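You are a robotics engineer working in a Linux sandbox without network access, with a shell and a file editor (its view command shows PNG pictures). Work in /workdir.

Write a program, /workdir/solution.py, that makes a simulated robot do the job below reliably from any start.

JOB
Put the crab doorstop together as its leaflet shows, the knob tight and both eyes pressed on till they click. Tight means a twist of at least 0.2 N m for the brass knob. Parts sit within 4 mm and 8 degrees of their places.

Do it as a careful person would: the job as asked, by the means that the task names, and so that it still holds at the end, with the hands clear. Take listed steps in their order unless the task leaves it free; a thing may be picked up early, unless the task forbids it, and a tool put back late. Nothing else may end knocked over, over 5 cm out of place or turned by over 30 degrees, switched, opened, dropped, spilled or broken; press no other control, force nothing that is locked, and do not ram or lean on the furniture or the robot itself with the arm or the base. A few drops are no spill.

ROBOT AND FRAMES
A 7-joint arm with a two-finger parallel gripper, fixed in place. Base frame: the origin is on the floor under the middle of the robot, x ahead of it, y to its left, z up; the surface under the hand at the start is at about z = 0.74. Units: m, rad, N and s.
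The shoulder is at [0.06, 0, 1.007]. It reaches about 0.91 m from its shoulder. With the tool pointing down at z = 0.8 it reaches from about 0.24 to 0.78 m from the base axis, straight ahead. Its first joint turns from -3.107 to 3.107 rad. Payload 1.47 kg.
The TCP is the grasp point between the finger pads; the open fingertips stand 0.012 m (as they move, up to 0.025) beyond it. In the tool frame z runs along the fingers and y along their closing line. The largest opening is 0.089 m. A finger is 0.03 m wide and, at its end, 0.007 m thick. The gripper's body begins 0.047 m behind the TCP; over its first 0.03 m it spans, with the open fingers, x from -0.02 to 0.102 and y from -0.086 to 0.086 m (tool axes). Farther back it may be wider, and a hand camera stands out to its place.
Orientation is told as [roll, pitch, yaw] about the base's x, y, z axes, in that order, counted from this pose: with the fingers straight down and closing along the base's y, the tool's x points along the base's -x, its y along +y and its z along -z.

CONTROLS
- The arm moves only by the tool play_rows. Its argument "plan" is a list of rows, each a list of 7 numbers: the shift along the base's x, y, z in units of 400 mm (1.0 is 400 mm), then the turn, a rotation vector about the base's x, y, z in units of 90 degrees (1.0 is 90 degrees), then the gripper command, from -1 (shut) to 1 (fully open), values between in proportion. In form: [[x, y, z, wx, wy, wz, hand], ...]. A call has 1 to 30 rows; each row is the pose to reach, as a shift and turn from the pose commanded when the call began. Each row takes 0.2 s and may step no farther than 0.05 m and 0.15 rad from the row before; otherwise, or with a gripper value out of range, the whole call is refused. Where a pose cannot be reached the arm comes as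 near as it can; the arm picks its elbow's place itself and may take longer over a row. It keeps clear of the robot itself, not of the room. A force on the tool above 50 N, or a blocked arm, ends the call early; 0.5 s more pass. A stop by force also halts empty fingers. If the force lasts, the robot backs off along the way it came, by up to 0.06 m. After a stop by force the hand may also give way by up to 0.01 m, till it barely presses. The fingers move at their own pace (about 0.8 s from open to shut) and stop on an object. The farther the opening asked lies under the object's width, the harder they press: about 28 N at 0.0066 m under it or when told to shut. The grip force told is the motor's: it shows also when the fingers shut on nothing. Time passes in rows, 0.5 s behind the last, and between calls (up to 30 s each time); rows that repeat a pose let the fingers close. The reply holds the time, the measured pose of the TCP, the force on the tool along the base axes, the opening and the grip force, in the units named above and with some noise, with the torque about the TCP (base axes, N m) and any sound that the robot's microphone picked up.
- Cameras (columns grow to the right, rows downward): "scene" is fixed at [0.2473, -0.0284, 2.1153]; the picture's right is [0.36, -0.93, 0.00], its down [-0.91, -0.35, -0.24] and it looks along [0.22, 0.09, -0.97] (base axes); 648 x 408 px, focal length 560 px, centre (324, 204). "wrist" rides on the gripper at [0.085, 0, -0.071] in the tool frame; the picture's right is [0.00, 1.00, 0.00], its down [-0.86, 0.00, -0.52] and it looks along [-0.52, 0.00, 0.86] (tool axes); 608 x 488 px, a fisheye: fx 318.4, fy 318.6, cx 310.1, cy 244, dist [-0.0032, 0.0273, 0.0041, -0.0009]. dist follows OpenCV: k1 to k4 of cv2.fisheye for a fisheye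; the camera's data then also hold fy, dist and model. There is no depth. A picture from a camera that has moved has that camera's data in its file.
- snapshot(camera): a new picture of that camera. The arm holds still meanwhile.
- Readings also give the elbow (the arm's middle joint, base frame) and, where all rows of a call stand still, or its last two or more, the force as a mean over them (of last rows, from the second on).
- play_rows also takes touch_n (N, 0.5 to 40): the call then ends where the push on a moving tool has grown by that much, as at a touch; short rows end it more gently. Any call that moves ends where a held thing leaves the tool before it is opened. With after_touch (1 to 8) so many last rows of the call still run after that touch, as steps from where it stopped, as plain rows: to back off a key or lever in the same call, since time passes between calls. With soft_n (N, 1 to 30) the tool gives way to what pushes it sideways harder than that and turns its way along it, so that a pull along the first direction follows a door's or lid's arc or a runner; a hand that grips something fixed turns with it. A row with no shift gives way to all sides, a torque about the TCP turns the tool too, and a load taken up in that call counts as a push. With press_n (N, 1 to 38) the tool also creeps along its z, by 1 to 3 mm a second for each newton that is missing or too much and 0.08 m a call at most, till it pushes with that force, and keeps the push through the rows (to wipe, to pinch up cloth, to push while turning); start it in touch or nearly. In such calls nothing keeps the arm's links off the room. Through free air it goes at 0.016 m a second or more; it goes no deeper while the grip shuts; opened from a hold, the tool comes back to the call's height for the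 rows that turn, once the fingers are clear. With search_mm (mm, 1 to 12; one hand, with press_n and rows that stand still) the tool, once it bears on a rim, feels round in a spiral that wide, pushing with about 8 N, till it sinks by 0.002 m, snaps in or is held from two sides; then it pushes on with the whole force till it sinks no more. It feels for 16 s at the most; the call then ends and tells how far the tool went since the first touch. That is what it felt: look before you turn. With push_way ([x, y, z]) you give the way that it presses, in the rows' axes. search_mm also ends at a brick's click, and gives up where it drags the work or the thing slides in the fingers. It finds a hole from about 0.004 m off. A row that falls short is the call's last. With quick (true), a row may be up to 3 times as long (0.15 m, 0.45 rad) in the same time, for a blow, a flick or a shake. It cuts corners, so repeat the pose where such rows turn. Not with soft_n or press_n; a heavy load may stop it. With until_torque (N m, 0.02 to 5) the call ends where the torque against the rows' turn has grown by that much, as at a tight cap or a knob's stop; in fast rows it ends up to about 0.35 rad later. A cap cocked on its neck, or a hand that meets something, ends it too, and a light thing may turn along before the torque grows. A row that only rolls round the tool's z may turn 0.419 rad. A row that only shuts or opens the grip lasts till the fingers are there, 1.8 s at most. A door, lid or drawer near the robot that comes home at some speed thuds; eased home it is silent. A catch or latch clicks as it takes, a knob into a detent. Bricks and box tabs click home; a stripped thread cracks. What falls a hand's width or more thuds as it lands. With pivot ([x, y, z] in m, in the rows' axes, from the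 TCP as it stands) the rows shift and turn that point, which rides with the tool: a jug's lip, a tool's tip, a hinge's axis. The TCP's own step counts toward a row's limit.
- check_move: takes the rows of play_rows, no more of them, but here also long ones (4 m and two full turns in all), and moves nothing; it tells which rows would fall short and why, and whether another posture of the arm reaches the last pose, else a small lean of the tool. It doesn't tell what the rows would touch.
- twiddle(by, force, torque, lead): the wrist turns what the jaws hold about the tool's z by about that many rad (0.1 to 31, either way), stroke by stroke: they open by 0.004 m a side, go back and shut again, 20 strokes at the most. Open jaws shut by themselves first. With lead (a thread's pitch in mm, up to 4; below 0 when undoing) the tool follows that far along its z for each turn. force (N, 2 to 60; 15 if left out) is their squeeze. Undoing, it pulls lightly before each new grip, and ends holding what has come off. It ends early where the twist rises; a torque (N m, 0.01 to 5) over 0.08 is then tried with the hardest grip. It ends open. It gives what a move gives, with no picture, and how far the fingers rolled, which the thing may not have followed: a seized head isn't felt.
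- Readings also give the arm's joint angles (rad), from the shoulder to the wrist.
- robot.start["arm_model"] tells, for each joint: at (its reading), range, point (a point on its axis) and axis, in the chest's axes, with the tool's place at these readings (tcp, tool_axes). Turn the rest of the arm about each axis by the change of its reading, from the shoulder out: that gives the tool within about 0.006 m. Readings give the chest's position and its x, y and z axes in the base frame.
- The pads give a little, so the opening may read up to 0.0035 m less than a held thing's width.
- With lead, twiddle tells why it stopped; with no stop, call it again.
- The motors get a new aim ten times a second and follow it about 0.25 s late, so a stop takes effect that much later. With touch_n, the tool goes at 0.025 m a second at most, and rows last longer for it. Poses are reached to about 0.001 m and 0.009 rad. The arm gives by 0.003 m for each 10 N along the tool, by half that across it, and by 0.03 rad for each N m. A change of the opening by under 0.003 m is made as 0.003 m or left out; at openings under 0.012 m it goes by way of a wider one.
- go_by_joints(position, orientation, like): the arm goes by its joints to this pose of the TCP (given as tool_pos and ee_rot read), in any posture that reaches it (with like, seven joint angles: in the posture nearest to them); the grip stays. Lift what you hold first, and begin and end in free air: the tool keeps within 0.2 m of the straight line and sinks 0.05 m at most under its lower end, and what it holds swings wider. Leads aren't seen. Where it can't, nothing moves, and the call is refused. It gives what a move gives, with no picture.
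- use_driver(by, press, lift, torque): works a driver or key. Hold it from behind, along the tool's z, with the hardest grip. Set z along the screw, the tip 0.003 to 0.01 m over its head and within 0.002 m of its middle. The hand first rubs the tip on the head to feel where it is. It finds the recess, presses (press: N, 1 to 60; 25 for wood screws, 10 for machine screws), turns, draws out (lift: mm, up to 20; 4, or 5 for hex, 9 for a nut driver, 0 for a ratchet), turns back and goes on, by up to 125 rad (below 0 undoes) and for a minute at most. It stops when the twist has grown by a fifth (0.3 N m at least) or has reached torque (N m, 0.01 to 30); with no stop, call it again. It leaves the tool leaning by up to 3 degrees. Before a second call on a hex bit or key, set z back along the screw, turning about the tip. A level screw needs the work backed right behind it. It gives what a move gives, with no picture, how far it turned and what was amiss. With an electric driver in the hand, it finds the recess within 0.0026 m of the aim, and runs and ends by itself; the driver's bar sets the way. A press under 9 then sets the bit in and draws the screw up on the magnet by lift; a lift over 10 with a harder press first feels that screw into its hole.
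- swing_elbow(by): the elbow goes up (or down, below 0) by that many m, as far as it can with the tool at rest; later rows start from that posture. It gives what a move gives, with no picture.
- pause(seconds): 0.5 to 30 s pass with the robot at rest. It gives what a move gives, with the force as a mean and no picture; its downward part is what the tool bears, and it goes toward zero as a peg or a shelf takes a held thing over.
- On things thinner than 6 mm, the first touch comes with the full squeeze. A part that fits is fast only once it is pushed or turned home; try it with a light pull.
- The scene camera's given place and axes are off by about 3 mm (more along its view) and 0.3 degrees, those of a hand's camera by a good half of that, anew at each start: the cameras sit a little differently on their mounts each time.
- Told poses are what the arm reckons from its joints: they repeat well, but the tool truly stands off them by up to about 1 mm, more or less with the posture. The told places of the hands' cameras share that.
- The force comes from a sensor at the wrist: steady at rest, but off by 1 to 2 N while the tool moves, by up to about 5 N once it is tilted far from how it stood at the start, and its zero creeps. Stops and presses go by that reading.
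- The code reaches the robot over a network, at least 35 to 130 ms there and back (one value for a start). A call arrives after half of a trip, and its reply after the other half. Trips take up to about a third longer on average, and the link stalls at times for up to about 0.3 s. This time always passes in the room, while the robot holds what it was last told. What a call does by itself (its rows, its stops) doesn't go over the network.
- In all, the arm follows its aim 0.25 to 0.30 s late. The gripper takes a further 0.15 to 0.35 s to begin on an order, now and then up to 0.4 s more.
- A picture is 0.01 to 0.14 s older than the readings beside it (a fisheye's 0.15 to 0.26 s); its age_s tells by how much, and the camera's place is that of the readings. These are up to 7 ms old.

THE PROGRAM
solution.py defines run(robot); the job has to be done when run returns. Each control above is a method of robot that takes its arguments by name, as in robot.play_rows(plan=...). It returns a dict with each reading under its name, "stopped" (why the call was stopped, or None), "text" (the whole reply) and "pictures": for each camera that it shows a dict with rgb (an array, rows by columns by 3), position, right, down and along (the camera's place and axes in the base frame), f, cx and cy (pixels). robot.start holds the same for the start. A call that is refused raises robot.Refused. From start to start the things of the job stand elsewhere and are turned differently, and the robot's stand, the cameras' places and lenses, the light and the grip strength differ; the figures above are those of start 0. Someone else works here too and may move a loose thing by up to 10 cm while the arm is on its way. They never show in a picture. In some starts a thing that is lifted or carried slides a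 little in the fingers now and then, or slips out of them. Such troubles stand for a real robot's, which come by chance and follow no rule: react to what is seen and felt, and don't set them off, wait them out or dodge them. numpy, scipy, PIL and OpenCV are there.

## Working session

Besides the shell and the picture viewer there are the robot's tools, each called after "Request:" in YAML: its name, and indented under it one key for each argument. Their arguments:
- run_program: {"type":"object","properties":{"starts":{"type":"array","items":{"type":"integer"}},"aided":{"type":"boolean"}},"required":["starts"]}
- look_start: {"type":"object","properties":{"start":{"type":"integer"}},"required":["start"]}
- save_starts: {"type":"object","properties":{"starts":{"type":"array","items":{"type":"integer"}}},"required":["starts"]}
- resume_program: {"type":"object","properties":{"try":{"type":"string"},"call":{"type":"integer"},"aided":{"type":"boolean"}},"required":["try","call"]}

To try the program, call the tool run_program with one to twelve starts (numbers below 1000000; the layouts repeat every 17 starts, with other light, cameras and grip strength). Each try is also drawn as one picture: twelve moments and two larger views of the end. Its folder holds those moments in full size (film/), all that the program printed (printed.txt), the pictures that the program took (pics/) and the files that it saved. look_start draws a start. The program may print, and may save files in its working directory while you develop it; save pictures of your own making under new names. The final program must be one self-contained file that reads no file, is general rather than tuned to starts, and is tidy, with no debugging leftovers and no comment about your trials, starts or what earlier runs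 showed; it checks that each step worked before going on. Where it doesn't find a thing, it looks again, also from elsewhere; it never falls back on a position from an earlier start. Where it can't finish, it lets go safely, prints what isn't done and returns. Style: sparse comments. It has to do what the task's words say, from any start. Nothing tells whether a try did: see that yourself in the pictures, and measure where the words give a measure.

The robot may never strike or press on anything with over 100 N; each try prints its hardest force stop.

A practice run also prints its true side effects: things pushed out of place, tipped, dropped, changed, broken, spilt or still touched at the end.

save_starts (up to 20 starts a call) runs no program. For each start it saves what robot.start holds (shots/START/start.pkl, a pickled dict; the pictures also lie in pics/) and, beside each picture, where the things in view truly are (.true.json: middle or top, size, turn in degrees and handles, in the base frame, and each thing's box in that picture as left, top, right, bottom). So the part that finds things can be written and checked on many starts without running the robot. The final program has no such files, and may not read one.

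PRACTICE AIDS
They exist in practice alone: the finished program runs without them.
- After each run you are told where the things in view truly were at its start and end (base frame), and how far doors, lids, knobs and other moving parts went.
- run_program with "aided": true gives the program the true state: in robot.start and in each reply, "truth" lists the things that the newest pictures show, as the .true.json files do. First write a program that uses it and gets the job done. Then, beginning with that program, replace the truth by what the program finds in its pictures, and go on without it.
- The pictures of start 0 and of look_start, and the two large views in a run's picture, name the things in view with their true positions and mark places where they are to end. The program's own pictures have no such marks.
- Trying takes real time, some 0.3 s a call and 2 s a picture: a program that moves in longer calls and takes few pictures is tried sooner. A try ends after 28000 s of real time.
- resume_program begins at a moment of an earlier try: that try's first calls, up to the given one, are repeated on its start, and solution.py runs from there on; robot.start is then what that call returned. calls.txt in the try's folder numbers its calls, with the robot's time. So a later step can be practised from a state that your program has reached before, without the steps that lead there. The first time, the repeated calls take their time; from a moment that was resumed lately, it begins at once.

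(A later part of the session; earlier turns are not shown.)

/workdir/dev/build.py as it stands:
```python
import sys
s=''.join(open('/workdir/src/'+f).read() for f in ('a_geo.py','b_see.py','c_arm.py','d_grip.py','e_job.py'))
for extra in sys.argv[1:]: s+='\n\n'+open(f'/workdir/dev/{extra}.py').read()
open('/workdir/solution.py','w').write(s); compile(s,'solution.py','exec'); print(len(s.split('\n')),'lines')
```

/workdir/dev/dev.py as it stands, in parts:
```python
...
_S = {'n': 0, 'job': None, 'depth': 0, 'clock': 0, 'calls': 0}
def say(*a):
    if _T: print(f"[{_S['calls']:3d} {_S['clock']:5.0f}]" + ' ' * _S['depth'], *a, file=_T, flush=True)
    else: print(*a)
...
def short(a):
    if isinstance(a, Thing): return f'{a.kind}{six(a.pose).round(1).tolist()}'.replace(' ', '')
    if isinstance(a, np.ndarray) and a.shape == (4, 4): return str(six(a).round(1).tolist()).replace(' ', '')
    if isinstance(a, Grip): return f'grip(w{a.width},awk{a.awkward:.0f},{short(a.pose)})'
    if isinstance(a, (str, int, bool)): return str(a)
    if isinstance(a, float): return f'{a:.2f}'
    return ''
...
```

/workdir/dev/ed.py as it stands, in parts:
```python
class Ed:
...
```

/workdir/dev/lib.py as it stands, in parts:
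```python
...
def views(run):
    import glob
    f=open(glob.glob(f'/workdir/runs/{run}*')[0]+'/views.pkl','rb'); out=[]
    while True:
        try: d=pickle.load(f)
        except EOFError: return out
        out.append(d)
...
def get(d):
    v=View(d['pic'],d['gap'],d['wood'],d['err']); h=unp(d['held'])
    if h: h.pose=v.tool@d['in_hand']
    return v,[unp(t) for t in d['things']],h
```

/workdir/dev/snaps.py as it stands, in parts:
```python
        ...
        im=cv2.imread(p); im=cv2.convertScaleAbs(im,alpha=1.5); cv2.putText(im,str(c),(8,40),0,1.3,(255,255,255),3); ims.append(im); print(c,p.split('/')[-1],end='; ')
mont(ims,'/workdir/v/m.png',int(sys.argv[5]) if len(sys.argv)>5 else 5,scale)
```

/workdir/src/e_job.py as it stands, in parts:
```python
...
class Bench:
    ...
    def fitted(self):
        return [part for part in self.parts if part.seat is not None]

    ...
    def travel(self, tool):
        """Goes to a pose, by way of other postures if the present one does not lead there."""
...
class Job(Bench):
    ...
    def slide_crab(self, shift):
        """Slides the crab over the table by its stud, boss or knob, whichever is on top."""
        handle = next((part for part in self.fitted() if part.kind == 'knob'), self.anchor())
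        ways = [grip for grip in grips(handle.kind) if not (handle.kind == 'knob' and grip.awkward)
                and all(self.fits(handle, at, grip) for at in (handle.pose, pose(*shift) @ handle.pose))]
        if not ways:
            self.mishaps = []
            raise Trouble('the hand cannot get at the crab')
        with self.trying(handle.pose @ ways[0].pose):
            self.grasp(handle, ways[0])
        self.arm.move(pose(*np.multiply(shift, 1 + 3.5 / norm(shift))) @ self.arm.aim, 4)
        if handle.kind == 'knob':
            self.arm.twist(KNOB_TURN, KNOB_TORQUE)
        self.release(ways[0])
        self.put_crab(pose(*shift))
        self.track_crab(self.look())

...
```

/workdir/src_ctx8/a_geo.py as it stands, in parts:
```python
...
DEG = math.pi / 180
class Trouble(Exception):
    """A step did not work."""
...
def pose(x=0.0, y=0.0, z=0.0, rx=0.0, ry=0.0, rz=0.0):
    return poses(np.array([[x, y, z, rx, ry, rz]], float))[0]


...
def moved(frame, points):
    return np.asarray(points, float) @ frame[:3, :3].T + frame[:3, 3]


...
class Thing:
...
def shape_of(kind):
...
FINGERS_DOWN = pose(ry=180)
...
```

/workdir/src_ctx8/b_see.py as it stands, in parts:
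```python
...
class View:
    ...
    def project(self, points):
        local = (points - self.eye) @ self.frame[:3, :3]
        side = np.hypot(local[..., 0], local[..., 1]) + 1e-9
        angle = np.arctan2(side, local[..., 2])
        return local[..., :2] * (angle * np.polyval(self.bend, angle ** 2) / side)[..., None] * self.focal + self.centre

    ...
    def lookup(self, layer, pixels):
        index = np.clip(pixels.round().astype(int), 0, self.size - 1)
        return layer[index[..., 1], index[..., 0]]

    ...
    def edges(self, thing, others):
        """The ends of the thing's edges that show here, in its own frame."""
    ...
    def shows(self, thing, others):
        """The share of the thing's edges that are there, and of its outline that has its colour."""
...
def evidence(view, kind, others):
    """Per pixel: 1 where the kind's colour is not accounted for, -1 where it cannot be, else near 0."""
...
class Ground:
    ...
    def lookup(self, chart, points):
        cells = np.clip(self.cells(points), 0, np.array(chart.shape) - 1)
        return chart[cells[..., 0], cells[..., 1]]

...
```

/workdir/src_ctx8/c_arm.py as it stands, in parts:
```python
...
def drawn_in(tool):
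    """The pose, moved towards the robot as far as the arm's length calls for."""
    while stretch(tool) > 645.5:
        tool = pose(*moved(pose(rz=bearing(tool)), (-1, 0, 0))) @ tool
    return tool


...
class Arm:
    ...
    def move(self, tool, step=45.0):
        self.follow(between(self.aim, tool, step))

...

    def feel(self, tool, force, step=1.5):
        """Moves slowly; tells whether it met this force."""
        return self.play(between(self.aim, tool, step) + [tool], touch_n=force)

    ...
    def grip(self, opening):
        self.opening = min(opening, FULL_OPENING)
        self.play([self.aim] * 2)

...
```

```bash
cd /workdir && python dev/build.py >/dev/null; grep -v "play_rows {'touch_n': [0-9]*} z" runs/043_start302/trace.txt | cut -c1-200 | head -90
```

```text
[  0     0] lose eye[790.0,-100.0,60.0,0.0,0.0,0.0]
[  1   914] go_by_joints {} z 259.9 F [0.2 0.4 0. ] Tz 0.0 gap 0.0888 [-0.003, -0.29, 0.007, 2.243, -0.002, 1.185, 0.002]
[  1   914] recover
[  3   916]  survey
[ 12   926]   v1 track_crab shell[710.0,32.7,29.7,-0.0,0.0,-88.9] d [ 0.08  0.35 -0.28 -0.    0.    0.22] shows [0.82 0.98] 160
[ 12   926]   look_round  135
[ 21   942]   seek eye [783.69 -50.1   15.  ] v 3 NONE None
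[ 21   942]   look_round  135
[ 31   967]   seek eye [ 710.62 -106.1    15.  ] v 6 NONE None
[ 31   967]   look_round  135
[ 41   985]   seek eye [691.48 -49.05  15.  ] v 9 NONE None
[ 44   991]   look_round  135
[ 53  1007]   seek eye [655.85 -91.68  15.  ] v 13 NONE None
[ 53  1007]   look_round  135
[ 63  1025]   seek eye [772.52 -87.85  15.  ] v 16 NONE None
[ 63  1025]   look_round  135
[ 73  1049]   seek eye [757.87  87.7   15.  ] v 19 NONE None
[ 84  1070]   go_by_joints {} z 260.1 F [0.  1.4 0.3] Tz 0.0 gap 0.0888 [0.0, -0.286, 0.0, 2.239, -0.002, 1.192, 0.003]
[ 90  1077]   found belly[710.0,32.9,-0.4,0.1,-0.0,-88.9] leaflet[825.1,46.5,0.0,0.0,0.0,-3.5] board[550.7,-185.4,0.0,0.0,0.0,160.9] board[575.3,345.3,0.0,-0.0,-0.0,-159.2]
[ 90  1077] recover
[ 92  1079]  survey
[101  1091]   v28 track_crab shell[710.1,32.8,29.6,-0.0,0.0,-88.8] d [-0.12  0.09 -0.36 -0.    0.    0.1 ] shows [0.82 0.97] 163
[101  1091]   look_round  135
[110  1108]   seek eye [783.44 -49.74  15.  ] v 30 eye[807.4,-74.1,5.9,37.0,-96.7,-107.4] [84.    0.81  0.85  0.76]
[110  1108]   found belly[710.1,33.0,-0.5,0.1,-0.0,-88.8] leaflet[825.3,46.3,0.0,0.0,0.0,-3.5] board[550.7,-185.4,0.0,0.0,0.0,160.9] board[575.3,345.3,0.0,-0.0,-0.0,-159.2] eye[807.4,-74.1,5.9,37.0,-9
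[110  1108] slide_crab 
[113  1126]  v33 grasp knob[709.1,33.7,51.9,0.9,-1.4,1.9] d [-0.85  0.28 -0.27  0.   -0.    0.29] shows [0.83 0.89] 52
[118  1134]  shut on 31.6
[120  1149]  twiddle {'by': 31.0, 'lead': 1.25, 'torque': 0.3} z 80.6 F [0.1 1.  0.3] Tz -0.01 gap 0.0473 fingers rolled: 0.297 | strokes: 2 | stopped: the twist at the wrist rose to the torque asked 
[124  1154]  v34 track_crab shell[682.9,55.1,29.9,0.0,0.0,-89.2] d [ 7.79  2.62 -0.07  0.    0.   -0.41] shows [0.93 0.92] 169
[124  1154] survey
[133  1164]  v36 track_crab shell[682.9,55.1,30.1,-0.0,0.0,-89.2] d [-0.04  0.05  0.13 -0.   -0.   -0.05] shows [0.85 0.98] 164
[133  1164]  found belly[682.9,55.3,-0.0,0.1,-0.0,-89.2] leaflet[825.5,45.5,0.0,0.0,0.0,-3.5] board[550.7,-185.4,0.0,0.0,0.0,160.9] board[575.3,345.3,0.0,-0.0,-0.0,-159.2] eye[807.4,-74.1,5.9,37.0,-96
[133  1164] shift eye[807.4,-74.1,5.9,37.0,-96.7,-107.4] grip(w15.5,awk26,[0.0,17.5,33.2,78.0,-78.0,63.2]) [773.3,-111.7,5.9,78.6,-35.1,-39.0]
[133  1164]  pick eye[807.4,-74.1,5.9,37.0,-96.7,-107.4] grip(w15.5,awk26,[0.0,17.5,33.2,78.0,-78.0,63.2])
[135  1171]   go_by_joints {} z 259.9 F [-0.2  0.7  0.1] Tz -0.01 gap 0.0232 [-0.007, -0.29, 0.003, 2.244, 0.005, 1.183, -0.002]
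[138  1178]   v38 grasp eye[807.3,-74.5,6.0,36.4,-97.3,-108.0] d [ 0.32  0.26  0.09  0.01 -0.   -0.84] shows [0.9  0.94] 42
[143  1186]   shut on 15.1
[144  1187]  set_down [773.3,-111.7,5.9,78.6,-35.1,-39.0]
[148  1198]   v39 track_held eye[772.6,-111.1,41.9,78.9,-33.3,-36.5] d [-0.38 -0.42 -1.   -0.24  0.25 -2.67] shows [0.83 0.87] 23
[154  1207]  survey
[164  1221]   v41 track_crab shell[682.5,55.2,29.7,-0.0,0.0,-89.1] d [-0.03 -0.37 -0.32 -0.   -0.    0.12] shows [0.84 0.99] 166
[164  1221]   found belly[682.6,55.3,-0.5,0.1,-0.0,-89.1] leaflet[825.0,46.0,0.0,0.0,0.0,-3.5] board[550.7,-185.4,0.0,0.0,0.0,160.9] board[575.3,345.3,0.0,-0.0,-0.0,-159.2] eye[773.3,-111.7,5.9,78.6,-
[164  1221] shift eye[773.3,-111.7,5.9,78.6,-35.1,-39.0] grip(w15.5,awk26,[0.0,20.6,28.9,110.4,110.4,-29.6]) [764.0,-120.0,0.0,0.0,0.0,161.8]
[164  1221]  pick eye[773.3,-111.7,5.9,78.6,-35.1,-39.0] grip(w15.5,awk26,[0.0,20.6,28.9,110.4,110.4,-29.6])
[167  1227]   v43 grasp eye[772.6,-110.9,5.9,78.8,-34.5,-38.3] d [-1.02 -0.06 -0.05  0.   -0.    0.86] shows [0.82 0.75] 40
[172  1234]   shut on 14.9
[173  1235]  set_down [764.0,-120.0,0.0,0.0,0.0,161.8]
[177  1244]   v44 track_held eye[764.6,-122.2,34.9,-5.3,2.2,162.9] d [ 1.73 -0.42 -0.25  2.67  0.87 -3.07] shows [0.8  0.91] 20
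[181  1250] pick eye[764.0,-120.0,0.0,0.0,0.0,161.8] grip(w15.5,awk0,[0.0,-0.0,26.4,-173.9,46.6,0.0])
[185  1262]  v45 grasp eye[766.8,-119.5,0.1,0.0,-0.0,162.0] d [-2.51 -1.38  0.06 -0.01 -0.01  0.17] shows [1.   0.93] 40
[190  1269]  shut on 15.1
[191  1270] mount eye [-17.0,-42.0,42.8,0.0,0.0,0.0]
[191  1270]  lower [-17.0,-42.0,42.8,0.0,0.0,0.0] 
[195  1277]   v46 track_held eye[640.4,72.0,67.0,0.0,-0.1,31.4] d [ 0.39 -0.04 -0.27 -0.09  0.11  0.  ] shows [0.97 0.73] 33
[195  1277]   v46 track_crab shell[682.9,55.2,30.2,0.0,-0.0,-89.2] d [-0.03  0.4   0.18  0.   -0.   -0.06] shows [0.86 0.94] 153
[199  1284]  press_home eye[640.7,71.6,43.0,-0.0,-0.0,30.8]
[200  1285]   shut on 0.0
[205  1294]   play_rows {'press_n': 14, 'soft_n': 1, 'push_way': [0, 0, -1]} z 92.9 F [-0.7  0.8 13. ] Tz -0.01 gap 0.0 
[206  1297]   play_rows {'press_n': 22, 'soft_n': 1, 'push_way': [0, 0, -1]} z 92.7 F [-1.3  0.8 22.3] Tz -0.01 gap 0.0 
[207  1300]   play_rows {'press_n': 30, 'soft_n': 1, 'push_way': [0, 0, -1]} z 91.8 F [ 1.1  0.8 29.2] Tz -0.02 gap 0.0 heard: snap
[209  1303]   -> True
[209  1303]  confirm eye[640.7,71.6,43.0,-0.0,-0.0,30.8] [-17.0,-42.0,42.8,0.0,0.0,0.0]
[211  1304]   v47 confirm eye[641.8,71.7,43.9,-0.2,-1.4,30.7] d [ 1.05 -0.46  0.87 -0.56 -1.32 -0.13] shows [0.95 0.51] 42
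[211  1304] recover
[214  1309]  survey
[223  1320]   v49 track_crab shell[682.9,55.1,29.7,-0.0,0.0,-89.2] d [ 0.06  0.02 -0.25 -0.   -0.    0.01] shows [0.86 0.98] 158
[223  1320]   found belly[683.0,55.3,-0.4,0.1,-0.0,-89.1] leaflet[825.2,45.9,0.0,0.0,0.0,-3.5] board[550.7,-185.4,0.0,0.0,0.0,160.9] board[575.3,345.3,0.0,-0.0,-0.0,-159.2]
[223  1320] cpu 36
```

```bash
cd /workdir/dev && cat lib.py && cat > t65.py <<'E'
exec(open('lib.py').read())
V=views('043_start302')
for k in (33,34):
    v,T,h=get(V[k]); print(k,v.tool[:3,3].round(1),v.tool[:3,1].round(2),V[k]['gap'])
for k0,near in ((3,[783.69,-50.1,15]),(16,[772.52,-87.85,15]),(30,[783.44,-49.74,15])):
    vs=[get(V[k])[0] for k in range(k0,k0+3)]; T=get(V[k0])[1]
    layers = [cv2.GaussianBlur(evidence(view, 'eye', T), (0, 0), 1.0) for view in vs]
    reach=shape_of('eye').radius+16
    room = np.mgrid[-reach:reach:3, -reach:reach:3, 2:80:3].reshape(3, -1).T + (*near[:2], 0)
    sup=np.mean([v.lookup(l, v.project(room)) for v,l in zip(vs,layers)],0)
    r=room[sup>0.6]; print(k0,len(r), r.mean(0).round(1) if len(r) else '', r.std(0).round(1) if len(r) else '', sup.max())
    t=Thing('eye',pose(807.3,-74.5,6.0,36.4,-97.3,-108.0)); print(t.middle,[np.round(v.shows(t,T),2) for v in vs],[len(v.edges(t,T)) for v in vs])
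    ims=[]
    for v,l in zip(vs,layers):
        c=v.project(t.middle).round().astype(int); M=np.float32([[1,0,60-c[0]],[0,1,60-c[1]]])
        a=cv2.warpAffine(cv2.convertScaleAbs(v.rgb[...,::-1],alpha=1.8),M,(120,120)); b=cv2.warpAffine(np.uint8((l+1)*127),M,(120,120))
        ims+= [a,np.dstack([b]*3)]
    globals().setdefault('rows',[]).append(np.hstack(ims))
cv2.imwrite('/workdir/v/m.png',cv2.resize(np.vstack(rows),None,fx=2,fy=2,interpolation=cv2.INTER_CUBIC))
E
OMP_NUM_THREADS=1 python t65.py
```

```text
import pickle,sys,time
exec(''.join(open('/workdir/src/'+f).read() for f in ('a_geo.py','b_see.py','c_arm.py','d_grip.py','e_job.py')),globals())
from mont import mont
np.set_printoptions(precision=2,suppress=True,linewidth=200)
def gam(im,g=0.75): return np.ascontiguousarray((255*(im[...,::-1]/255.)**g).astype(np.uint8))
def oldviews(run,tags,gap=89,err=np.eye(4)):
    L=pickle.load(open(f'/workdir/runs/{run}/log.pkl','rb'))
    wood=np.median(log_colour(L[0][2]['pictures']['wrist']['rgb'])[60:290,150:460,:2].reshape(-1,2),0)
    return [View(r['pictures']['wrist'],gap,wood,err) for t,c,r in L if t in tags],[r.get('truth') for t,c,r in L if t in tags]
def draw(view,things,others=(),scale=2,crop=False):
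    im=cv2.resize(gam(view.rgb),None,fx=scale,fy=scale,interpolation=cv2.INTER_CUBIC); A=[]
    for t in things:
        e=view.edges(t,[o for o in list(others)+list(things) if o is not t])
        if not len(e): continue
        e=moved(t.pose,e); off=view.measure(e,2)[3]; uv=view.project(np.array([[.8,.2],[.5,.5],[.2,.8]])@e); A.append(uv.reshape(-1,2))
        for qs,o in zip((uv+.5)*scale-.5,off):
            for q in qs: cv2.circle(im,tuple(int(x) for x in q.round()),1 if scale>2 else 0,(0,255,0) if abs(o)<1.1 else (255,0,255),-1)
    if crop and A:
        A=np.vstack(A); a=np.maximum(A.min(0)-12,0)*scale; b=(A.max(0)+12)*scale; im=im[int(a[1]):int(b[1]),int(a[0]):int(b[0])]
    return im
PAL=np.uint8([(60,110,160),(170,230,230),(255,255,255),(0,140,0),(0,220,255),(255,60,0),(0,120,255),(0,0,220),(160,160,0),(0,0,0),(120,120,120)])
TN={'walking leg':'leg','swimming paddle':'paddle','pincer':'pincer','carapace':'shell','brass knob':'knob','crab eye':'eye','crab belly':'belly'}
OFFLINE=True
exec(open('/workdir/dev/dev.py').read(),globals())
def views(run):
    import glob
    f=open(glob.glob(f'/workdir/runs/{run}*')[0]+'/views.pkl','rb'); out=[]
    while True:
        try: d=pickle.load(f)
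        except EOFError: return out
        out.append(d)
def unp(t):
    if t is None: return None
    x=Thing(t[0],t[1]); x.seat=t[2]; return x
def get(d):
    v=View(d['pic'],d['gap'],d['wood'],d['err']); h=unp(d['held'])
    if h: h.pose=v.tool@d['in_hand']
    return v,[unp(t) for t in d['things']],h
33 [708.3  32.7 121.1] [ 0.03 -1.   -0.02] 42.4
34 [679.3  55.6 119.6] [-0.26 -0.97 -0.  ] 43.2
3 499 [786.  -47.2  13.9] [14.1 18.   8.9] 1.0
[799.11 -65.08   7.3 ] [array([0.74, 1.  ]), array([0.59, 0.93]), array([0.74, 0.99])] [27, 27, 38]
16 259 [795.8 -64.9  16.7] [ 4.2  5.  10.8] 1.0
[799.11 -65.08   7.3 ] [array([0.89, 1.  ]), array([0.7, 0.9]), array([0.76, 0.97])] [27, 33, 25]
30 494 [786.4 -47.5  14.5] [13.8 17.6  9.6] 1.0
[799.11 -65.08   7.3 ] [array([0.74, 1.  ]), array([0.74, 0.94]), array([0.82, 1.  ])] [27, 27, 38]
```

View /workdir/v/m.png

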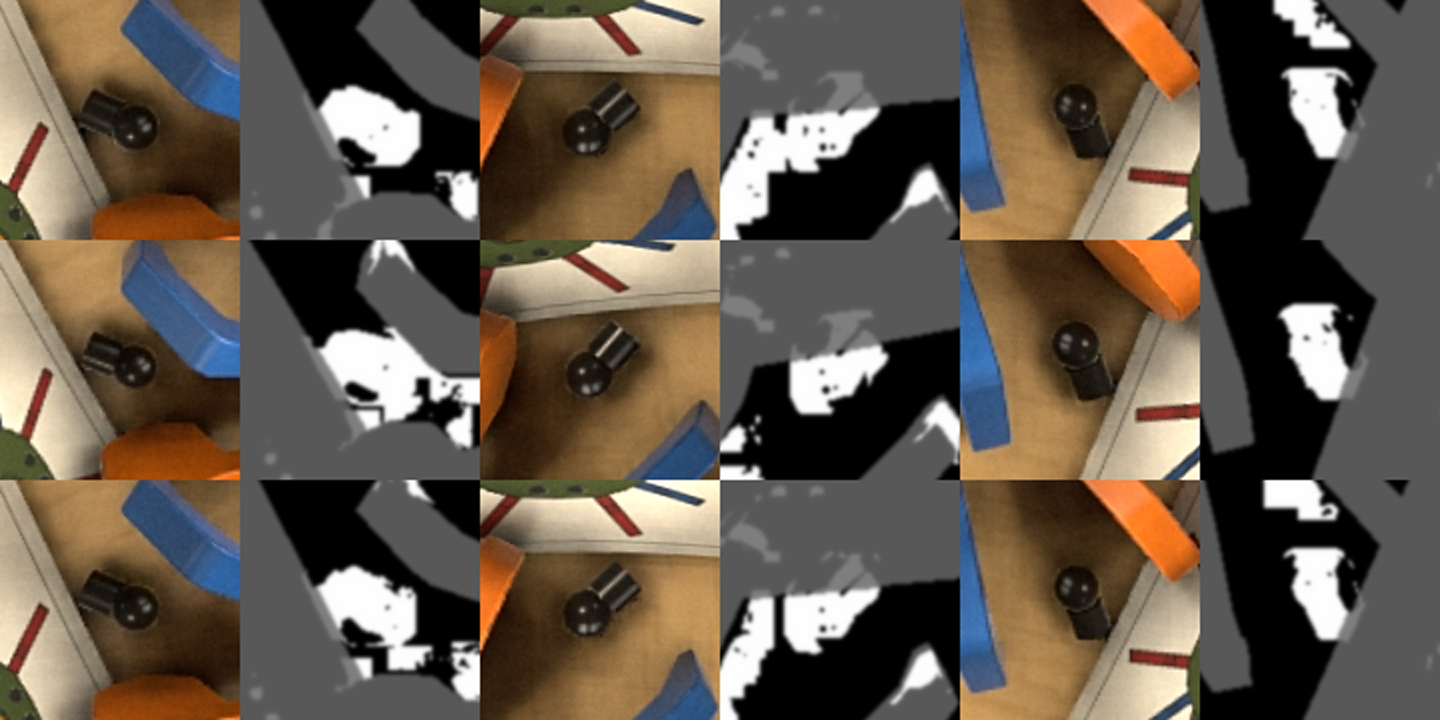

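```bash
cd /workdir && grep -n -B4 -A3 twiddle runs/043_start302/calls.txt | tail -9; cat > solution.py <<'E'
def run(robot):
    print(robot.start['text'])
E
```

```text
--
701-701 1129.5 s play_rows
702-702 1131.9 s play_rows
703-703 1133.5 s play_rows
704-704 1136.5 s play_rows
705:705 1149.2 s twiddle
706-706 1150.3 s play_rows
707-707 1152.3 s play_rows
708-708 1153.7 s pause
```

Request:
resume_program:
  try: "043_start302"
  call: 704

```text
start 302: the program ran to its end; ended at 1139 s after 0 calls; force stops 0; side effects: crab shell is still touched; crab knob is still touched; picture: runs/044_start302/film.png
truly, at the start (base frame, m): walking leg middle [0.514, 0.397, 0.775], turned -159.0 degrees; swimming paddle middle [0.528, 0.365, 0.769], turned -159.0 degrees; walking leg middle [0.539, 0.332, 0.775], turned -159.0 degrees; pincer middle [0.543, 0.296, 0.778], turned -159.0 degrees; walking leg middle [0.564, 0.267, 0.775], turned -159.0 degrees; walking leg middle [0.538, -0.106, 0.775], turned 161.0 degrees; pincer middle [0.517, -0.136, 0.778], turned 161.0 degrees; walking leg middle [0.515, -0.172, 0.775], turned 161.0 degrees; walking leg middle [0.503, -0.205, 0.775], turned 161.0 degrees; swimming paddle middle [0.493, -0.239, 0.769], turned 161.0 degrees; carapace middle [0.723, 0.29, 0.752], turned -95.0 degrees; brass knob middle [0.644, -0.141, 0.751], turned -55.0 degrees; crab eye middle [0.807, -0.242, 0.752], turned -90.0 degrees; crab eye middle [0.793, -0.302, 0.752], turned -127.0 degrees; peg board middle [0.53, 0.328, 0.755], turned -69.0 degrees; green pane middle [0.575, 0.49, 0.795], turned 0.0 degrees
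truly, at the end (base frame, m): walking leg middle [0.728, 0.146, 0.769], turned 62.0 degrees; swimming paddle middle [0.756, 0.107, 0.763], turned 30.0 degrees; walking leg middle [0.686, 0.161, 0.769], turned 88.0 degrees; pincer middle [0.602, 0.111, 0.772], turned 152.0 degrees; walking leg middle [0.645, 0.149, 0.769], turned 115.0 degrees; walking leg middle [0.646, -0.039, 0.769], turned -114.0 degrees; walking leg middle [0.687, -0.051, 0.769], turned -88.0 degrees; walking leg middle [0.728, -0.036, 0.769], turned -61.0 degrees; swimming paddle middle [0.756, 0.004, 0.763], turned -30.0 degrees; carapace middle [0.685, 0.055, 0.782], turned -89.0 degrees; brass knob middle [0.684, 0.055, 0.806], turned -83.0 degrees; crab eye middle [0.643, 0.037, 0.795], turned -88.0 degrees; crab eye middle [0.799, -0.064, 0.747], turned 36.0 degrees; crab belly middle [0.684, 0.055, 0.775], turned -90.0 degrees; crab leaflet middle [0.918, 0.042, 0.873], turned -94.0 degrees; peg board middle [0.505, -0.169, 0.755], turned -109.0 degrees
clock: 1139.3
tool_pos: [0.6819, 0.0546, 0.8199]
ee_rot: [-0.002, 0.04, -3.119]
ft_force: [12.7, -9.1, 0.5]
ft_torque: [-0.19, -0.04, 0.04]
finger_gap: 0.0316
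grasp_force: 27.6
joint angles: [-0.457, 0.792, 0.723, 1.545, -0.599, 0.993, 0.41]
elbow: [0.2868, -0.073, 1.1848]
joints allow a turn about the tool's z of: [3.491, -3.665]
chest position: [0.0003, -0.0003, 1.007]
chest axes: [[1.0, 0.0, -0.0003], [0.0, 1.0, 0.0002], [0.0003, -0.0002, 1.0]]
```

```bash
cd /workdir && python dev/build.py
```

```text
1838 lines
```

```bash
cd /workdir/dev && python - <<'E'
exec(open('ed.py').read()); rep=Ed('e_job.py')
rep("""self.arm.aim, 4)
        if handle.kind == 'knob':
""","""self.arm.aim, 4)
        self.arm.relax()
        if handle.kind == 'knob':
""")
rep=Ed('c_arm.py')
rep("""    def feel(self, tool, force, step=1.5):
""","""    def relax(self):
        \"\"\"Takes a sideways load off the arm.\"\"\"
        self.move(pose(*(self.tool - self.aim)[:2, 3]) @ self.aim)

    def feel(self, tool, force, step=1.5):
""")
E
cat > inj3.py <<'E'
# development only: lets each eye fall once over the crab
import zlib
_mount, _init = Job.mount, Job.__init__
def _jinit(self, robot):
    _init(self, robot)
    _S['rng'] = np.random.default_rng(zlib.crc32(robot.start['pictures']['wrist']['rgb'].tobytes())); _S['dropped'] = []
Job.__init__ = _jinit
def mount(self, kind, seat):
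    if kind == 'eye' and len(self.fitted()) not in _S['dropped']:
        _S['dropped'].append(len(self.fitted())); rng = _S['rng']
        a, r = rng.uniform(-110, 110) * DEG, rng.uniform(50, 125)
        at = moved(self.belly.pose, (r * math.sin(a), -r * math.cos(a), 0))
        self.travel(drawn_in(pose(at[0], at[1], 125, rz=180) @ FINGERS_DOWN))
        say('INJECT drop', short(self.held.at(self.arm.tool @ self.in_hand)))
        self.arm.grip(self.arm.gap + 14); self.arm.grip(0)
        raise Trouble('injected slip')
    return _mount(self, kind, seat)
Job.mount = mount
E
python build.py dev inj3
```

```text
1956 lines
```

Request:
run_program:
  starts: [200,201,202,203,204,205,206,207]
  aided: true

```text
start 200: the program ran to its end; ended at 1470 s after 898 calls; force stops 0; side effects: none; picture: runs/045_start200/film.png
truly, at the start (base frame, m): walking leg middle [0.514, 0.397, 0.775], turned -159.0 degrees; swimming paddle middle [0.528, 0.365, 0.769], turned -159.0 degrees; walking leg middle [0.539, 0.332, 0.775], turned -159.0 degrees; pincer middle [0.543, 0.296, 0.778], turned -159.0 degrees; walking leg middle [0.564, 0.267, 0.775], turned -159.0 degrees; walking leg middle [0.538, -0.106, 0.775], turned 161.0 degrees; pincer middle [0.517, -0.136, 0.778], turned 161.0 degrees; walking leg middle [0.515, -0.172, 0.775], turned 161.0 degrees; walking leg middle [0.503, -0.205, 0.775], turned 161.0 degrees; swimming paddle middle [0.493, -0.239, 0.769], turned 161.0 degrees; carapace middle [0.723, 0.29, 0.752], turned -95.0 degrees; brass knob middle [0.644, -0.141, 0.751], turned -55.0 degrees; crab eye middle [0.807, -0.242, 0.752], turned -90.0 degrees; crab eye middle [0.793, -0.302, 0.752], turned -127.0 degrees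; peg board middle [0.53, 0.328, 0.755], turned -69.0 degrees; green pane middle [0.575, 0.49, 0.795], turned 0.0 degrees
truly, at the end (base frame, m): walking leg middle [0.74, 0.123, 0.769], turned 64.0 degrees; swimming paddle middle [0.771, 0.085, 0.763], turned 32.0 degrees; walking leg middle [0.699, 0.136, 0.769], turned 90.0 degrees; pincer middle [0.617, 0.084, 0.772], turned 154.0 degrees; walking leg middle [0.658, 0.122, 0.769], turned 117.0 degrees; walking leg middle [0.665, -0.065, 0.769], turned -113.0 degrees; pincer middle [0.621, -0.029, 0.772], turned -150.0 degrees; walking leg middle [0.707, -0.075, 0.769], turned -86.0 degrees; walking leg middle [0.747, -0.059, 0.769], turned -60.0 degrees; swimming paddle middle [0.774, -0.019, 0.763], turned -28.0 degrees; carapace middle [0.702, 0.03, 0.782], turned -89.0 degrees; brass knob middle [0.701, 0.03, 0.806], turned -108.0 degrees; crab eye middle [0.66, 0.012, 0.796], turned 166.0 degrees; crab eye middle [0.659, 0.046, 0.796], turned -44.0 degrees; peg board middle [0.53, 0.328, 0.755], turned -69.0 degrees; green pane middle [0.575, 0.49, 0.795], turned 0.0 degrees
The crab doorstop is together.

start 201: the program ran to its end; ended at 1224 s after 704 calls; force stops 0; side effects: none; picture: runs/045_start201/film.png
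truly, at the start (base frame, m): walking leg middle [0.559, 0.383, 0.775], turned -154.0 degrees; swimming paddle middle [0.576, 0.352, 0.769], turned -154.0 degrees; walking leg middle [0.59, 0.32, 0.775], turned -154.0 degrees; pincer middle [0.597, 0.284, 0.778], turned -154.0 degrees; walking leg middle [0.62, 0.257, 0.775], turned -154.0 degrees; walking leg middle [0.578, -0.133, 0.775], turned 174.0 degrees; pincer middle [0.565, -0.167, 0.778], turned 174.0 degrees; walking leg middle [0.571, -0.203, 0.775], turned 174.0 degrees; walking leg middle [0.567, -0.237, 0.775], turned 174.0 degrees; swimming paddle middle [0.565, -0.272, 0.769], turned 174.0 degrees; carapace middle [0.753, 0.294, 0.752], turned -88.0 degrees; brass knob middle [0.684, -0.111, 0.751], turned -98.0 degrees; crab eye middle [0.758, -0.216, 0.752], turned -67.0 degrees; crab eye middle [0.808, -0.228, 0.752], turned -124.0 degrees; peg board middle [0.58, 0.315, 0.755], turned -64.0 degrees; green pane middle [0.575, 0.49, 0.795], turned 0.0 degrees
truly, at the end (base frame, m): walking leg middle [0.746, 0.108, 0.769], turned 67.0 degrees; swimming paddle middle [0.778, 0.071, 0.763], turned 35.0 degrees; walking leg middle [0.704, 0.119, 0.769], turned 93.0 degrees; pincer middle [0.624, 0.063, 0.772], turned 158.0 degrees; walking leg middle [0.663, 0.104, 0.769], turned 121.0 degrees; walking leg middle [0.681, -0.083, 0.769], turned -109.0 degrees; pincer middle [0.635, -0.05, 0.772], turned -146.0 degrees; walking leg middle [0.723, -0.091, 0.769], turned -83.0 degrees; walking leg middle [0.763, -0.073, 0.769], turned -56.0 degrees; swimming paddle middle [0.788, -0.031, 0.763], turned -25.0 degrees; carapace middle [0.711, 0.014, 0.782], turned -85.0 degrees; brass knob middle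 [0.711, 0.014, 0.806], turned -119.0 degrees; crab eye middle [0.667, 0.028, 0.796], turned -10.0 degrees; crab eye middle [0.67, -0.006, 0.796], turned 140.0 degrees; peg board middle [0.58, 0.315, 0.755], turned -64.0 degrees; green pane middle [0.575, 0.49, 0.795], turned 0.0 degrees
The crab doorstop is together.

start 202: the program ran to its end; ended at 1185 s after 675 calls; force stops 0; side effects: none; picture: runs/045_start202/film.png
truly, at the start (base frame, m): walking leg middle [0.608, 0.345, 0.775], turned 178.0 degrees; swimming paddle middle [0.609, 0.31, 0.769], turned 178.0 degrees; walking leg middle [0.606, 0.275, 0.775], turned 178.0 degrees; pincer middle [0.596, 0.24, 0.778], turned 178.0 degrees; walking leg middle [0.604, 0.205, 0.775], turned 178.0 degrees; walking leg middle [0.631, -0.152, 0.775], turned 149.0 degrees; pincer middle [0.605, -0.177, 0.778], turned 149.0 degrees; walking leg middle [0.595, -0.212, 0.775], turned 149.0 degrees; walking leg middle [0.578, -0.242, 0.775], turned 149.0 degrees; swimming paddle middle [0.561, -0.273, 0.769], turned 149.0 degrees; carapace middle [0.745, 0.317, 0.752], turned -86.0 degrees; brass knob middle [0.627, -0.056, 0.751], turned -63.0 degrees; crab eye middle [0.808, -0.231, 0.752], turned -75.0 degrees; crab eye middle [0.768, -0.297, 0.752], turned -60.0 degrees; peg board middle [0.586, -0.207, 0.755], turned -121.0 degrees
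truly, at the end (base frame, m): walking leg middle [0.775, 0.083, 0.769], turned 34.0 degrees; swimming paddle middle [0.734, -0.057, 0.763], turned -58.0 degrees; walking leg middle [0.745, 0.115, 0.769], turned 61.0 degrees; pincer middle [0.647, 0.11, 0.772], turned 125.0 degrees; walking leg middle [0.702, 0.124, 0.769], turned 88.0 degrees; walking leg middle [0.615, -0.042, 0.769], turned -143.0 degrees; pincer middle [0.594, 0.011, 0.772], turned -180.0 degrees; walking leg middle [0.647, -0.072, 0.769], turned -116.0 degrees; walking leg middle [0.689, -0.078, 0.769], turned -90.0 degrees; swimming paddle middle [0.782, 0.034, 0.763], turned 3.0 degrees; carapace middle [0.694, 0.022, 0.782], turned -118.0 degrees; brass knob middle [0.694, 0.022, 0.806], turned -49.0 degrees; crab eye middle [0.649, 0.027, 0.796], turned -103.0 degrees; crab eye middle [0.665, 0.057, 0.796], turned -41.0 degrees; peg board middle [0.592, 0.277, 0.755], turned -93.0 degrees; green pane middle [0.575, 0.49, 0.795], turned 0.0 degrees
The crab doorstop is together.

start 203: the program ran to its end; ended at 1080 s after 644 calls; force stops 0; side effects: none; picture: runs/045_start203/film.png
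truly, at the start (base frame, m): walking leg middle [0.493, 0.31, 0.775], turned -175.0 degrees; swimming paddle middle [0.498, 0.275, 0.769], turned -175.0 degrees; walking leg middle [0.499, 0.24, 0.775], turned -175.0 degrees; pincer middle [0.493, 0.205, 0.778], turned -175.0 degrees; walking leg middle [0.506, 0.171, 0.775], turned -175.0 degrees; walking leg middle [0.509, -0.146, 0.775], turned -169.0 degrees; pincer middle [0.506, -0.182, 0.778], turned -169.0 degrees; walking leg middle [0.522, -0.215, 0.775], turned -169.0 degrees; walking leg middle [0.529, -0.249, 0.775], turned -169.0 degrees; swimming paddle middle [0.537, -0.283, 0.769], turned -169.0 degrees; carapace middle [0.669, 0.326, 0.752], turned -76.0 degrees; brass knob middle [0.715, -0.177, 0.751], turned -99.0 degrees; crab eye middle [0.647, -0.268, 0.752], turned -101.0 degrees; crab eye middle [0.796, -0.198, 0.752], turned -75.0 degrees; peg board middle [0.489, 0.239, 0.755], turned -85.0 degrees; green pane middle [0.575, 0.49, 0.795], turned 0.0 degrees
truly, at the end (base frame, m): walking leg middle [0.736, 0.202, 0.769], turned 65.0 degrees; swimming paddle middle [0.766, 0.165, 0.763], turned 34.0 degrees; walking leg middle [0.694, 0.214, 0.769], turned 92.0 degrees; pincer middle [0.612, 0.161, 0.772], turned 155.0 degrees; walking leg middle [0.654, 0.2, 0.769], turned 118.0 degrees; walking leg middle [0.664, 0.013, 0.769], turned -112.0 degrees; pincer middle [0.619, 0.047, 0.772], turned -149.0 degrees; walking leg middle [0.706, 0.003, 0.769], turned -85.0 degrees; walking leg middle [0.746, 0.02, 0.769], turned -59.0 degrees; swimming paddle middle [0.772, 0.062, 0.763], turned -27.0 degrees; carapace middle [0.699, 0.108, 0.782], turned -87.0 degrees; brass knob middle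 [0.698, 0.109, 0.806], turned -120.0 degrees; crab eye middle [0.655, 0.123, 0.796], turned -102.0 degrees; crab eye middle [0.657, 0.089, 0.796], turned -71.0 degrees; peg board middle [0.489, 0.239, 0.755], turned -85.0 degrees; green pane middle [0.575, 0.49, 0.795], turned 0.0 degrees
The crab doorstop is together.

start 204: the program ran to its end; ended at 1251 s after 717 calls; force stops 0; side effects: none; picture: runs/045_start204/film.png
truly, at the start (base frame, m): walking leg middle [0.557, 0.413, 0.775], turned -163.0 degrees; swimming paddle middle [0.569, 0.38, 0.769], turned -163.0 degrees; walking leg middle [0.578, 0.346, 0.775], turned -163.0 degrees; pincer middle [0.579, 0.31, 0.778], turned -163.0 degrees; walking leg middle [0.598, 0.279, 0.775], turned -163.0 degrees; walking leg middle [0.569, -0.148, 0.775], turned -155.0 degrees; pincer middle [0.575, -0.183, 0.778], turned -155.0 degrees; walking leg middle [0.598, -0.211, 0.775], turned -155.0 degrees; walking leg middle [0.613, -0.243, 0.775], turned -155.0 degrees; swimming paddle middle [0.629, -0.274, 0.769], turned -155.0 degrees; carapace middle [0.728, 0.292, 0.752], turned -89.0 degrees; brass knob middle [0.732, -0.178, 0.751], turned -108.0 degrees; crab eye middle [0.771, -0.275, 0.752], turned -86.0 degrees; crab eye middle [0.726, -0.299, 0.752], turned -117.0 degrees; peg board middle [0.568, 0.343, 0.755], turned -73.0 degrees; green pane middle [0.575, 0.49, 0.795], turned 0.0 degrees
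truly, at the end (base frame, m): walking leg middle [0.763, 0.052, 0.769], turned 46.0 degrees; swimming paddle middle [0.781, 0.008, 0.763], turned 15.0 degrees; walking leg middle [0.727, 0.076, 0.769], turned 72.0 degrees; pincer middle [0.633, 0.05, 0.772], turned 136.0 degrees; walking leg middle [0.684, 0.075, 0.769], turned 98.0 degrees; walking leg middle [0.64, -0.109, 0.769], turned -128.0 degrees; pincer middle [0.606, -0.062, 0.772], turned -165.0 degrees; walking leg middle [0.678, -0.129, 0.769], turned -100.0 degrees; walking leg middle [0.721, -0.124, 0.769], turned -74.0 degrees; swimming paddle middle [0.758, -0.092, 0.763], turned -43.0 degrees; carapace middle [0.699, -0.026, 0.782], turned -103.0 degrees; brass knob middle [0.699, -0.026, 0.806], turned -149.0 degrees; crab eye middle [0.654, -0.033, 0.796], turned -100.0 degrees; crab eye middle [0.662, 0.0, 0.796], turned -80.0 degrees; peg board middle [0.568, 0.343, 0.755], turned -73.0 degrees; green pane middle [0.575, 0.49, 0.795], turned 0.0 degrees
The crab doorstop is together.

start 205: the program ran to its end; ended at 1283 s after 729 calls; force stops 0; side effects: none; picture: runs/045_start205/film.png
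truly, at the start (base frame, m): walking leg middle [0.461, 0.309, 0.775], turned -151.0 degrees; swimming paddle middle [0.479, 0.279, 0.769], turned -151.0 degrees; walking leg middle [0.495, 0.248, 0.775], turned -151.0 degrees; pincer middle [0.504, 0.213, 0.778], turned -151.0 degrees; walking leg middle [0.529, 0.187, 0.775], turned -151.0 degrees; walking leg middle [0.541, -0.156, 0.775], turned 176.0 degrees; pincer middle [0.529, -0.19, 0.778], turned 176.0 degrees; walking leg middle [0.536, -0.226, 0.775], turned 176.0 degrees; walking leg middle [0.534, -0.26, 0.775], turned 176.0 degrees; swimming paddle middle [0.533, -0.295, 0.769], turned 176.0 degrees; carapace middle [0.744, 0.349, 0.752], turned -102.0 degrees; brass knob middle [0.777, -0.082, 0.751], turned -106.0 degrees; crab eye middle [0.806, -0.251, 0.752], turned -83.0 degrees; crab eye middle [0.7, -0.309, 0.752], turned -87.0 degrees; peg board middle [0.526, -0.225, 0.755], turned -94.0 degrees
truly, at the end (base frame, m): walking leg middle [0.718, 0.088, 0.769], turned 76.0 degrees; swimming paddle middle [0.756, 0.058, 0.763], turned 45.0 degrees; walking leg middle [0.675, 0.092, 0.769], turned 102.0 degrees; pincer middle [0.605, 0.024, 0.772], turned 166.0 degrees; walking leg middle [0.637, 0.071, 0.769], turned 129.0 degrees; walking leg middle [0.684, -0.111, 0.769], turned -101.0 degrees; pincer middle [0.633, -0.086, 0.772], turned -137.0 degrees; walking leg middle [0.727, -0.112, 0.769], turned -74.0 degrees; walking leg middle [0.763, -0.088, 0.769], turned -47.0 degrees; swimming paddle middle [0.781, -0.042, 0.763], turned -16.0 degrees; carapace middle [0.699, -0.01, 0.782], turned -76.0 degrees; brass knob middle [0.699, -0.011, 0.806], turned -114.0 degrees; crab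 eye middle [0.662, -0.037, 0.796], turned -69.0 degrees; crab eye middle [0.654, -0.004, 0.796], turned 180.0 degrees; peg board middle [0.486, 0.243, 0.755], turned -61.0 degrees; green pane middle [0.575, 0.49, 0.795], turned 0.0 degrees
The crab doorstop is together.

start 206: the program ran to its end; ended at 1537 s after 945 calls; force stops 0; side effects: none; picture: runs/045_start206/film.png
truly, at the start (base frame, m): walking leg middle [0.614, 0.416, 0.775], turned 172.0 degrees; swimming paddle middle [0.611, 0.382, 0.769], turned 172.0 degrees; walking leg middle [0.605, 0.347, 0.775], turned 172.0 degrees; pincer middle [0.591, 0.314, 0.778], turned 172.0 degrees; walking leg middle [0.595, 0.278, 0.775], turned 172.0 degrees; walking leg middle [0.476, -0.032, 0.775], turned -173.0 degrees; pincer middle [0.471, -0.068, 0.778], turned -173.0 degrees; walking leg middle [0.484, -0.102, 0.775], turned -173.0 degrees; walking leg middle [0.488, -0.137, 0.775], turned -173.0 degrees; swimming paddle middle [0.494, -0.171, 0.769], turned -173.0 degrees; carapace middle [0.764, 0.33, 0.752], turned -92.0 degrees; brass knob middle [0.683, -0.228, 0.751], turned -78.0 degrees; crab eye middle [0.825, -0.282, 0.752], turned -118.0 degrees; crab eye middle [0.61, -0.272, 0.752], turned -55.0 degrees; peg board middle [0.474, -0.103, 0.755], turned -83.0 degrees; crab belly middle [0.72, 0.04, 0.775], turned -90.0 degrees
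truly, at the end (base frame, m): walking leg middle [0.763, 0.131, 0.769], turned 62.0 degrees; swimming paddle middle [0.792, 0.092, 0.763], turned 30.0 degrees; walking leg middle [0.723, 0.145, 0.769], turned 88.0 degrees; pincer middle [0.638, 0.097, 0.772], turned 152.0 degrees; walking leg middle [0.682, 0.134, 0.769], turned 114.0 degrees; walking leg middle [0.68, -0.054, 0.769], turned -116.0 degrees; pincer middle [0.638, -0.017, 0.772], turned -152.0 degrees; walking leg middle [0.723, -0.066, 0.769], turned -88.0 degrees; walking leg middle [0.764, -0.051, 0.769], turned -61.0 degrees; swimming paddle middle [0.792, -0.012, 0.763], turned -30.0 degrees; carapace middle [0.721, 0.04, 0.782], turned -91.0 degrees; brass knob middle [0.72, 0.04, 0.806], turned -105.0 degrees; crab eye middle [0.679, 0.024, 0.796], turned -118.0 degrees; crab eye middle [0.679, 0.058, 0.796], turned -117.0 degrees; peg board middle [0.594, 0.349, 0.755], turned -98.0 degrees; green pane middle [0.575, 0.49, 0.795], turned 0.0 degrees
The crab doorstop is together.

start 207: the program ran to its end; ended at 3234 s after 2088 calls; force stops 0; side effects: none; picture: runs/045_start207/film.png
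truly, at the start (base frame, m): walking leg middle [0.524, 0.253, 0.775], turned -156.0 degrees; swimming paddle middle [0.539, 0.222, 0.769], turned -156.0 degrees; walking leg middle [0.552, 0.189, 0.775], turned -156.0 degrees; pincer middle [0.557, 0.153, 0.778], turned -156.0 degrees; walking leg middle [0.58, 0.125, 0.775], turned -156.0 degrees; walking leg middle [0.65, -0.119, 0.775], turned 158.0 degrees; pincer middle [0.628, -0.148, 0.778], turned 158.0 degrees; walking leg middle [0.624, -0.184, 0.775], turned 158.0 degrees; walking leg middle [0.61, -0.216, 0.775], turned 158.0 degrees; swimming paddle middle [0.598, -0.249, 0.769], turned 158.0 degrees; carapace middle [0.731, 0.314, 0.752], turned -91.0 degrees; brass knob middle [0.757, -0.197, 0.751], turned -88.0 degrees; crab eye middle [0.764, -0.143, 0.752], turned -121.0 degrees; crab eye middle [0.811, -0.274, 0.752], turned -75.0 degrees; peg board middle [0.614, -0.18, 0.755], turned -112.0 degrees
truly, at the end (base frame, m): walking leg middle [0.75, 0.135, 0.769], turned 63.0 degrees; swimming paddle middle [0.779, -0.009, 0.763], turned -32.0 degrees; walking leg middle [0.709, 0.149, 0.769], turned 89.0 degrees; pincer middle [0.625, 0.1, 0.772], turned 153.0 degrees; walking leg middle [0.668, 0.137, 0.769], turned 116.0 degrees; walking leg middle [0.668, -0.05, 0.769], turned -116.0 degrees; pincer middle [0.625, -0.013, 0.772], turned -152.0 degrees; walking leg middle [0.71, -0.062, 0.769], turned -89.0 degrees; walking leg middle [0.75, -0.048, 0.769], turned -63.0 degrees; swimming paddle middle [0.779, 0.095, 0.763], turned 31.0 degrees; carapace middle [0.708, 0.044, 0.782], turned -90.0 degrees; brass knob middle [0.708, 0.043, 0.806], turned -105.0 degrees; crab eye middle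 [0.666, 0.027, 0.796], turned -16.0 degrees; crab eye middle [0.639, -0.034, 0.747], turned -81.0 degrees; peg board middle [0.542, 0.185, 0.755], turned -66.0 degrees; peg board middle [0.614, -0.18, 0.755], turned -112.0 degrees
Stopped: no eye is to be seen. Not done: eye.
```

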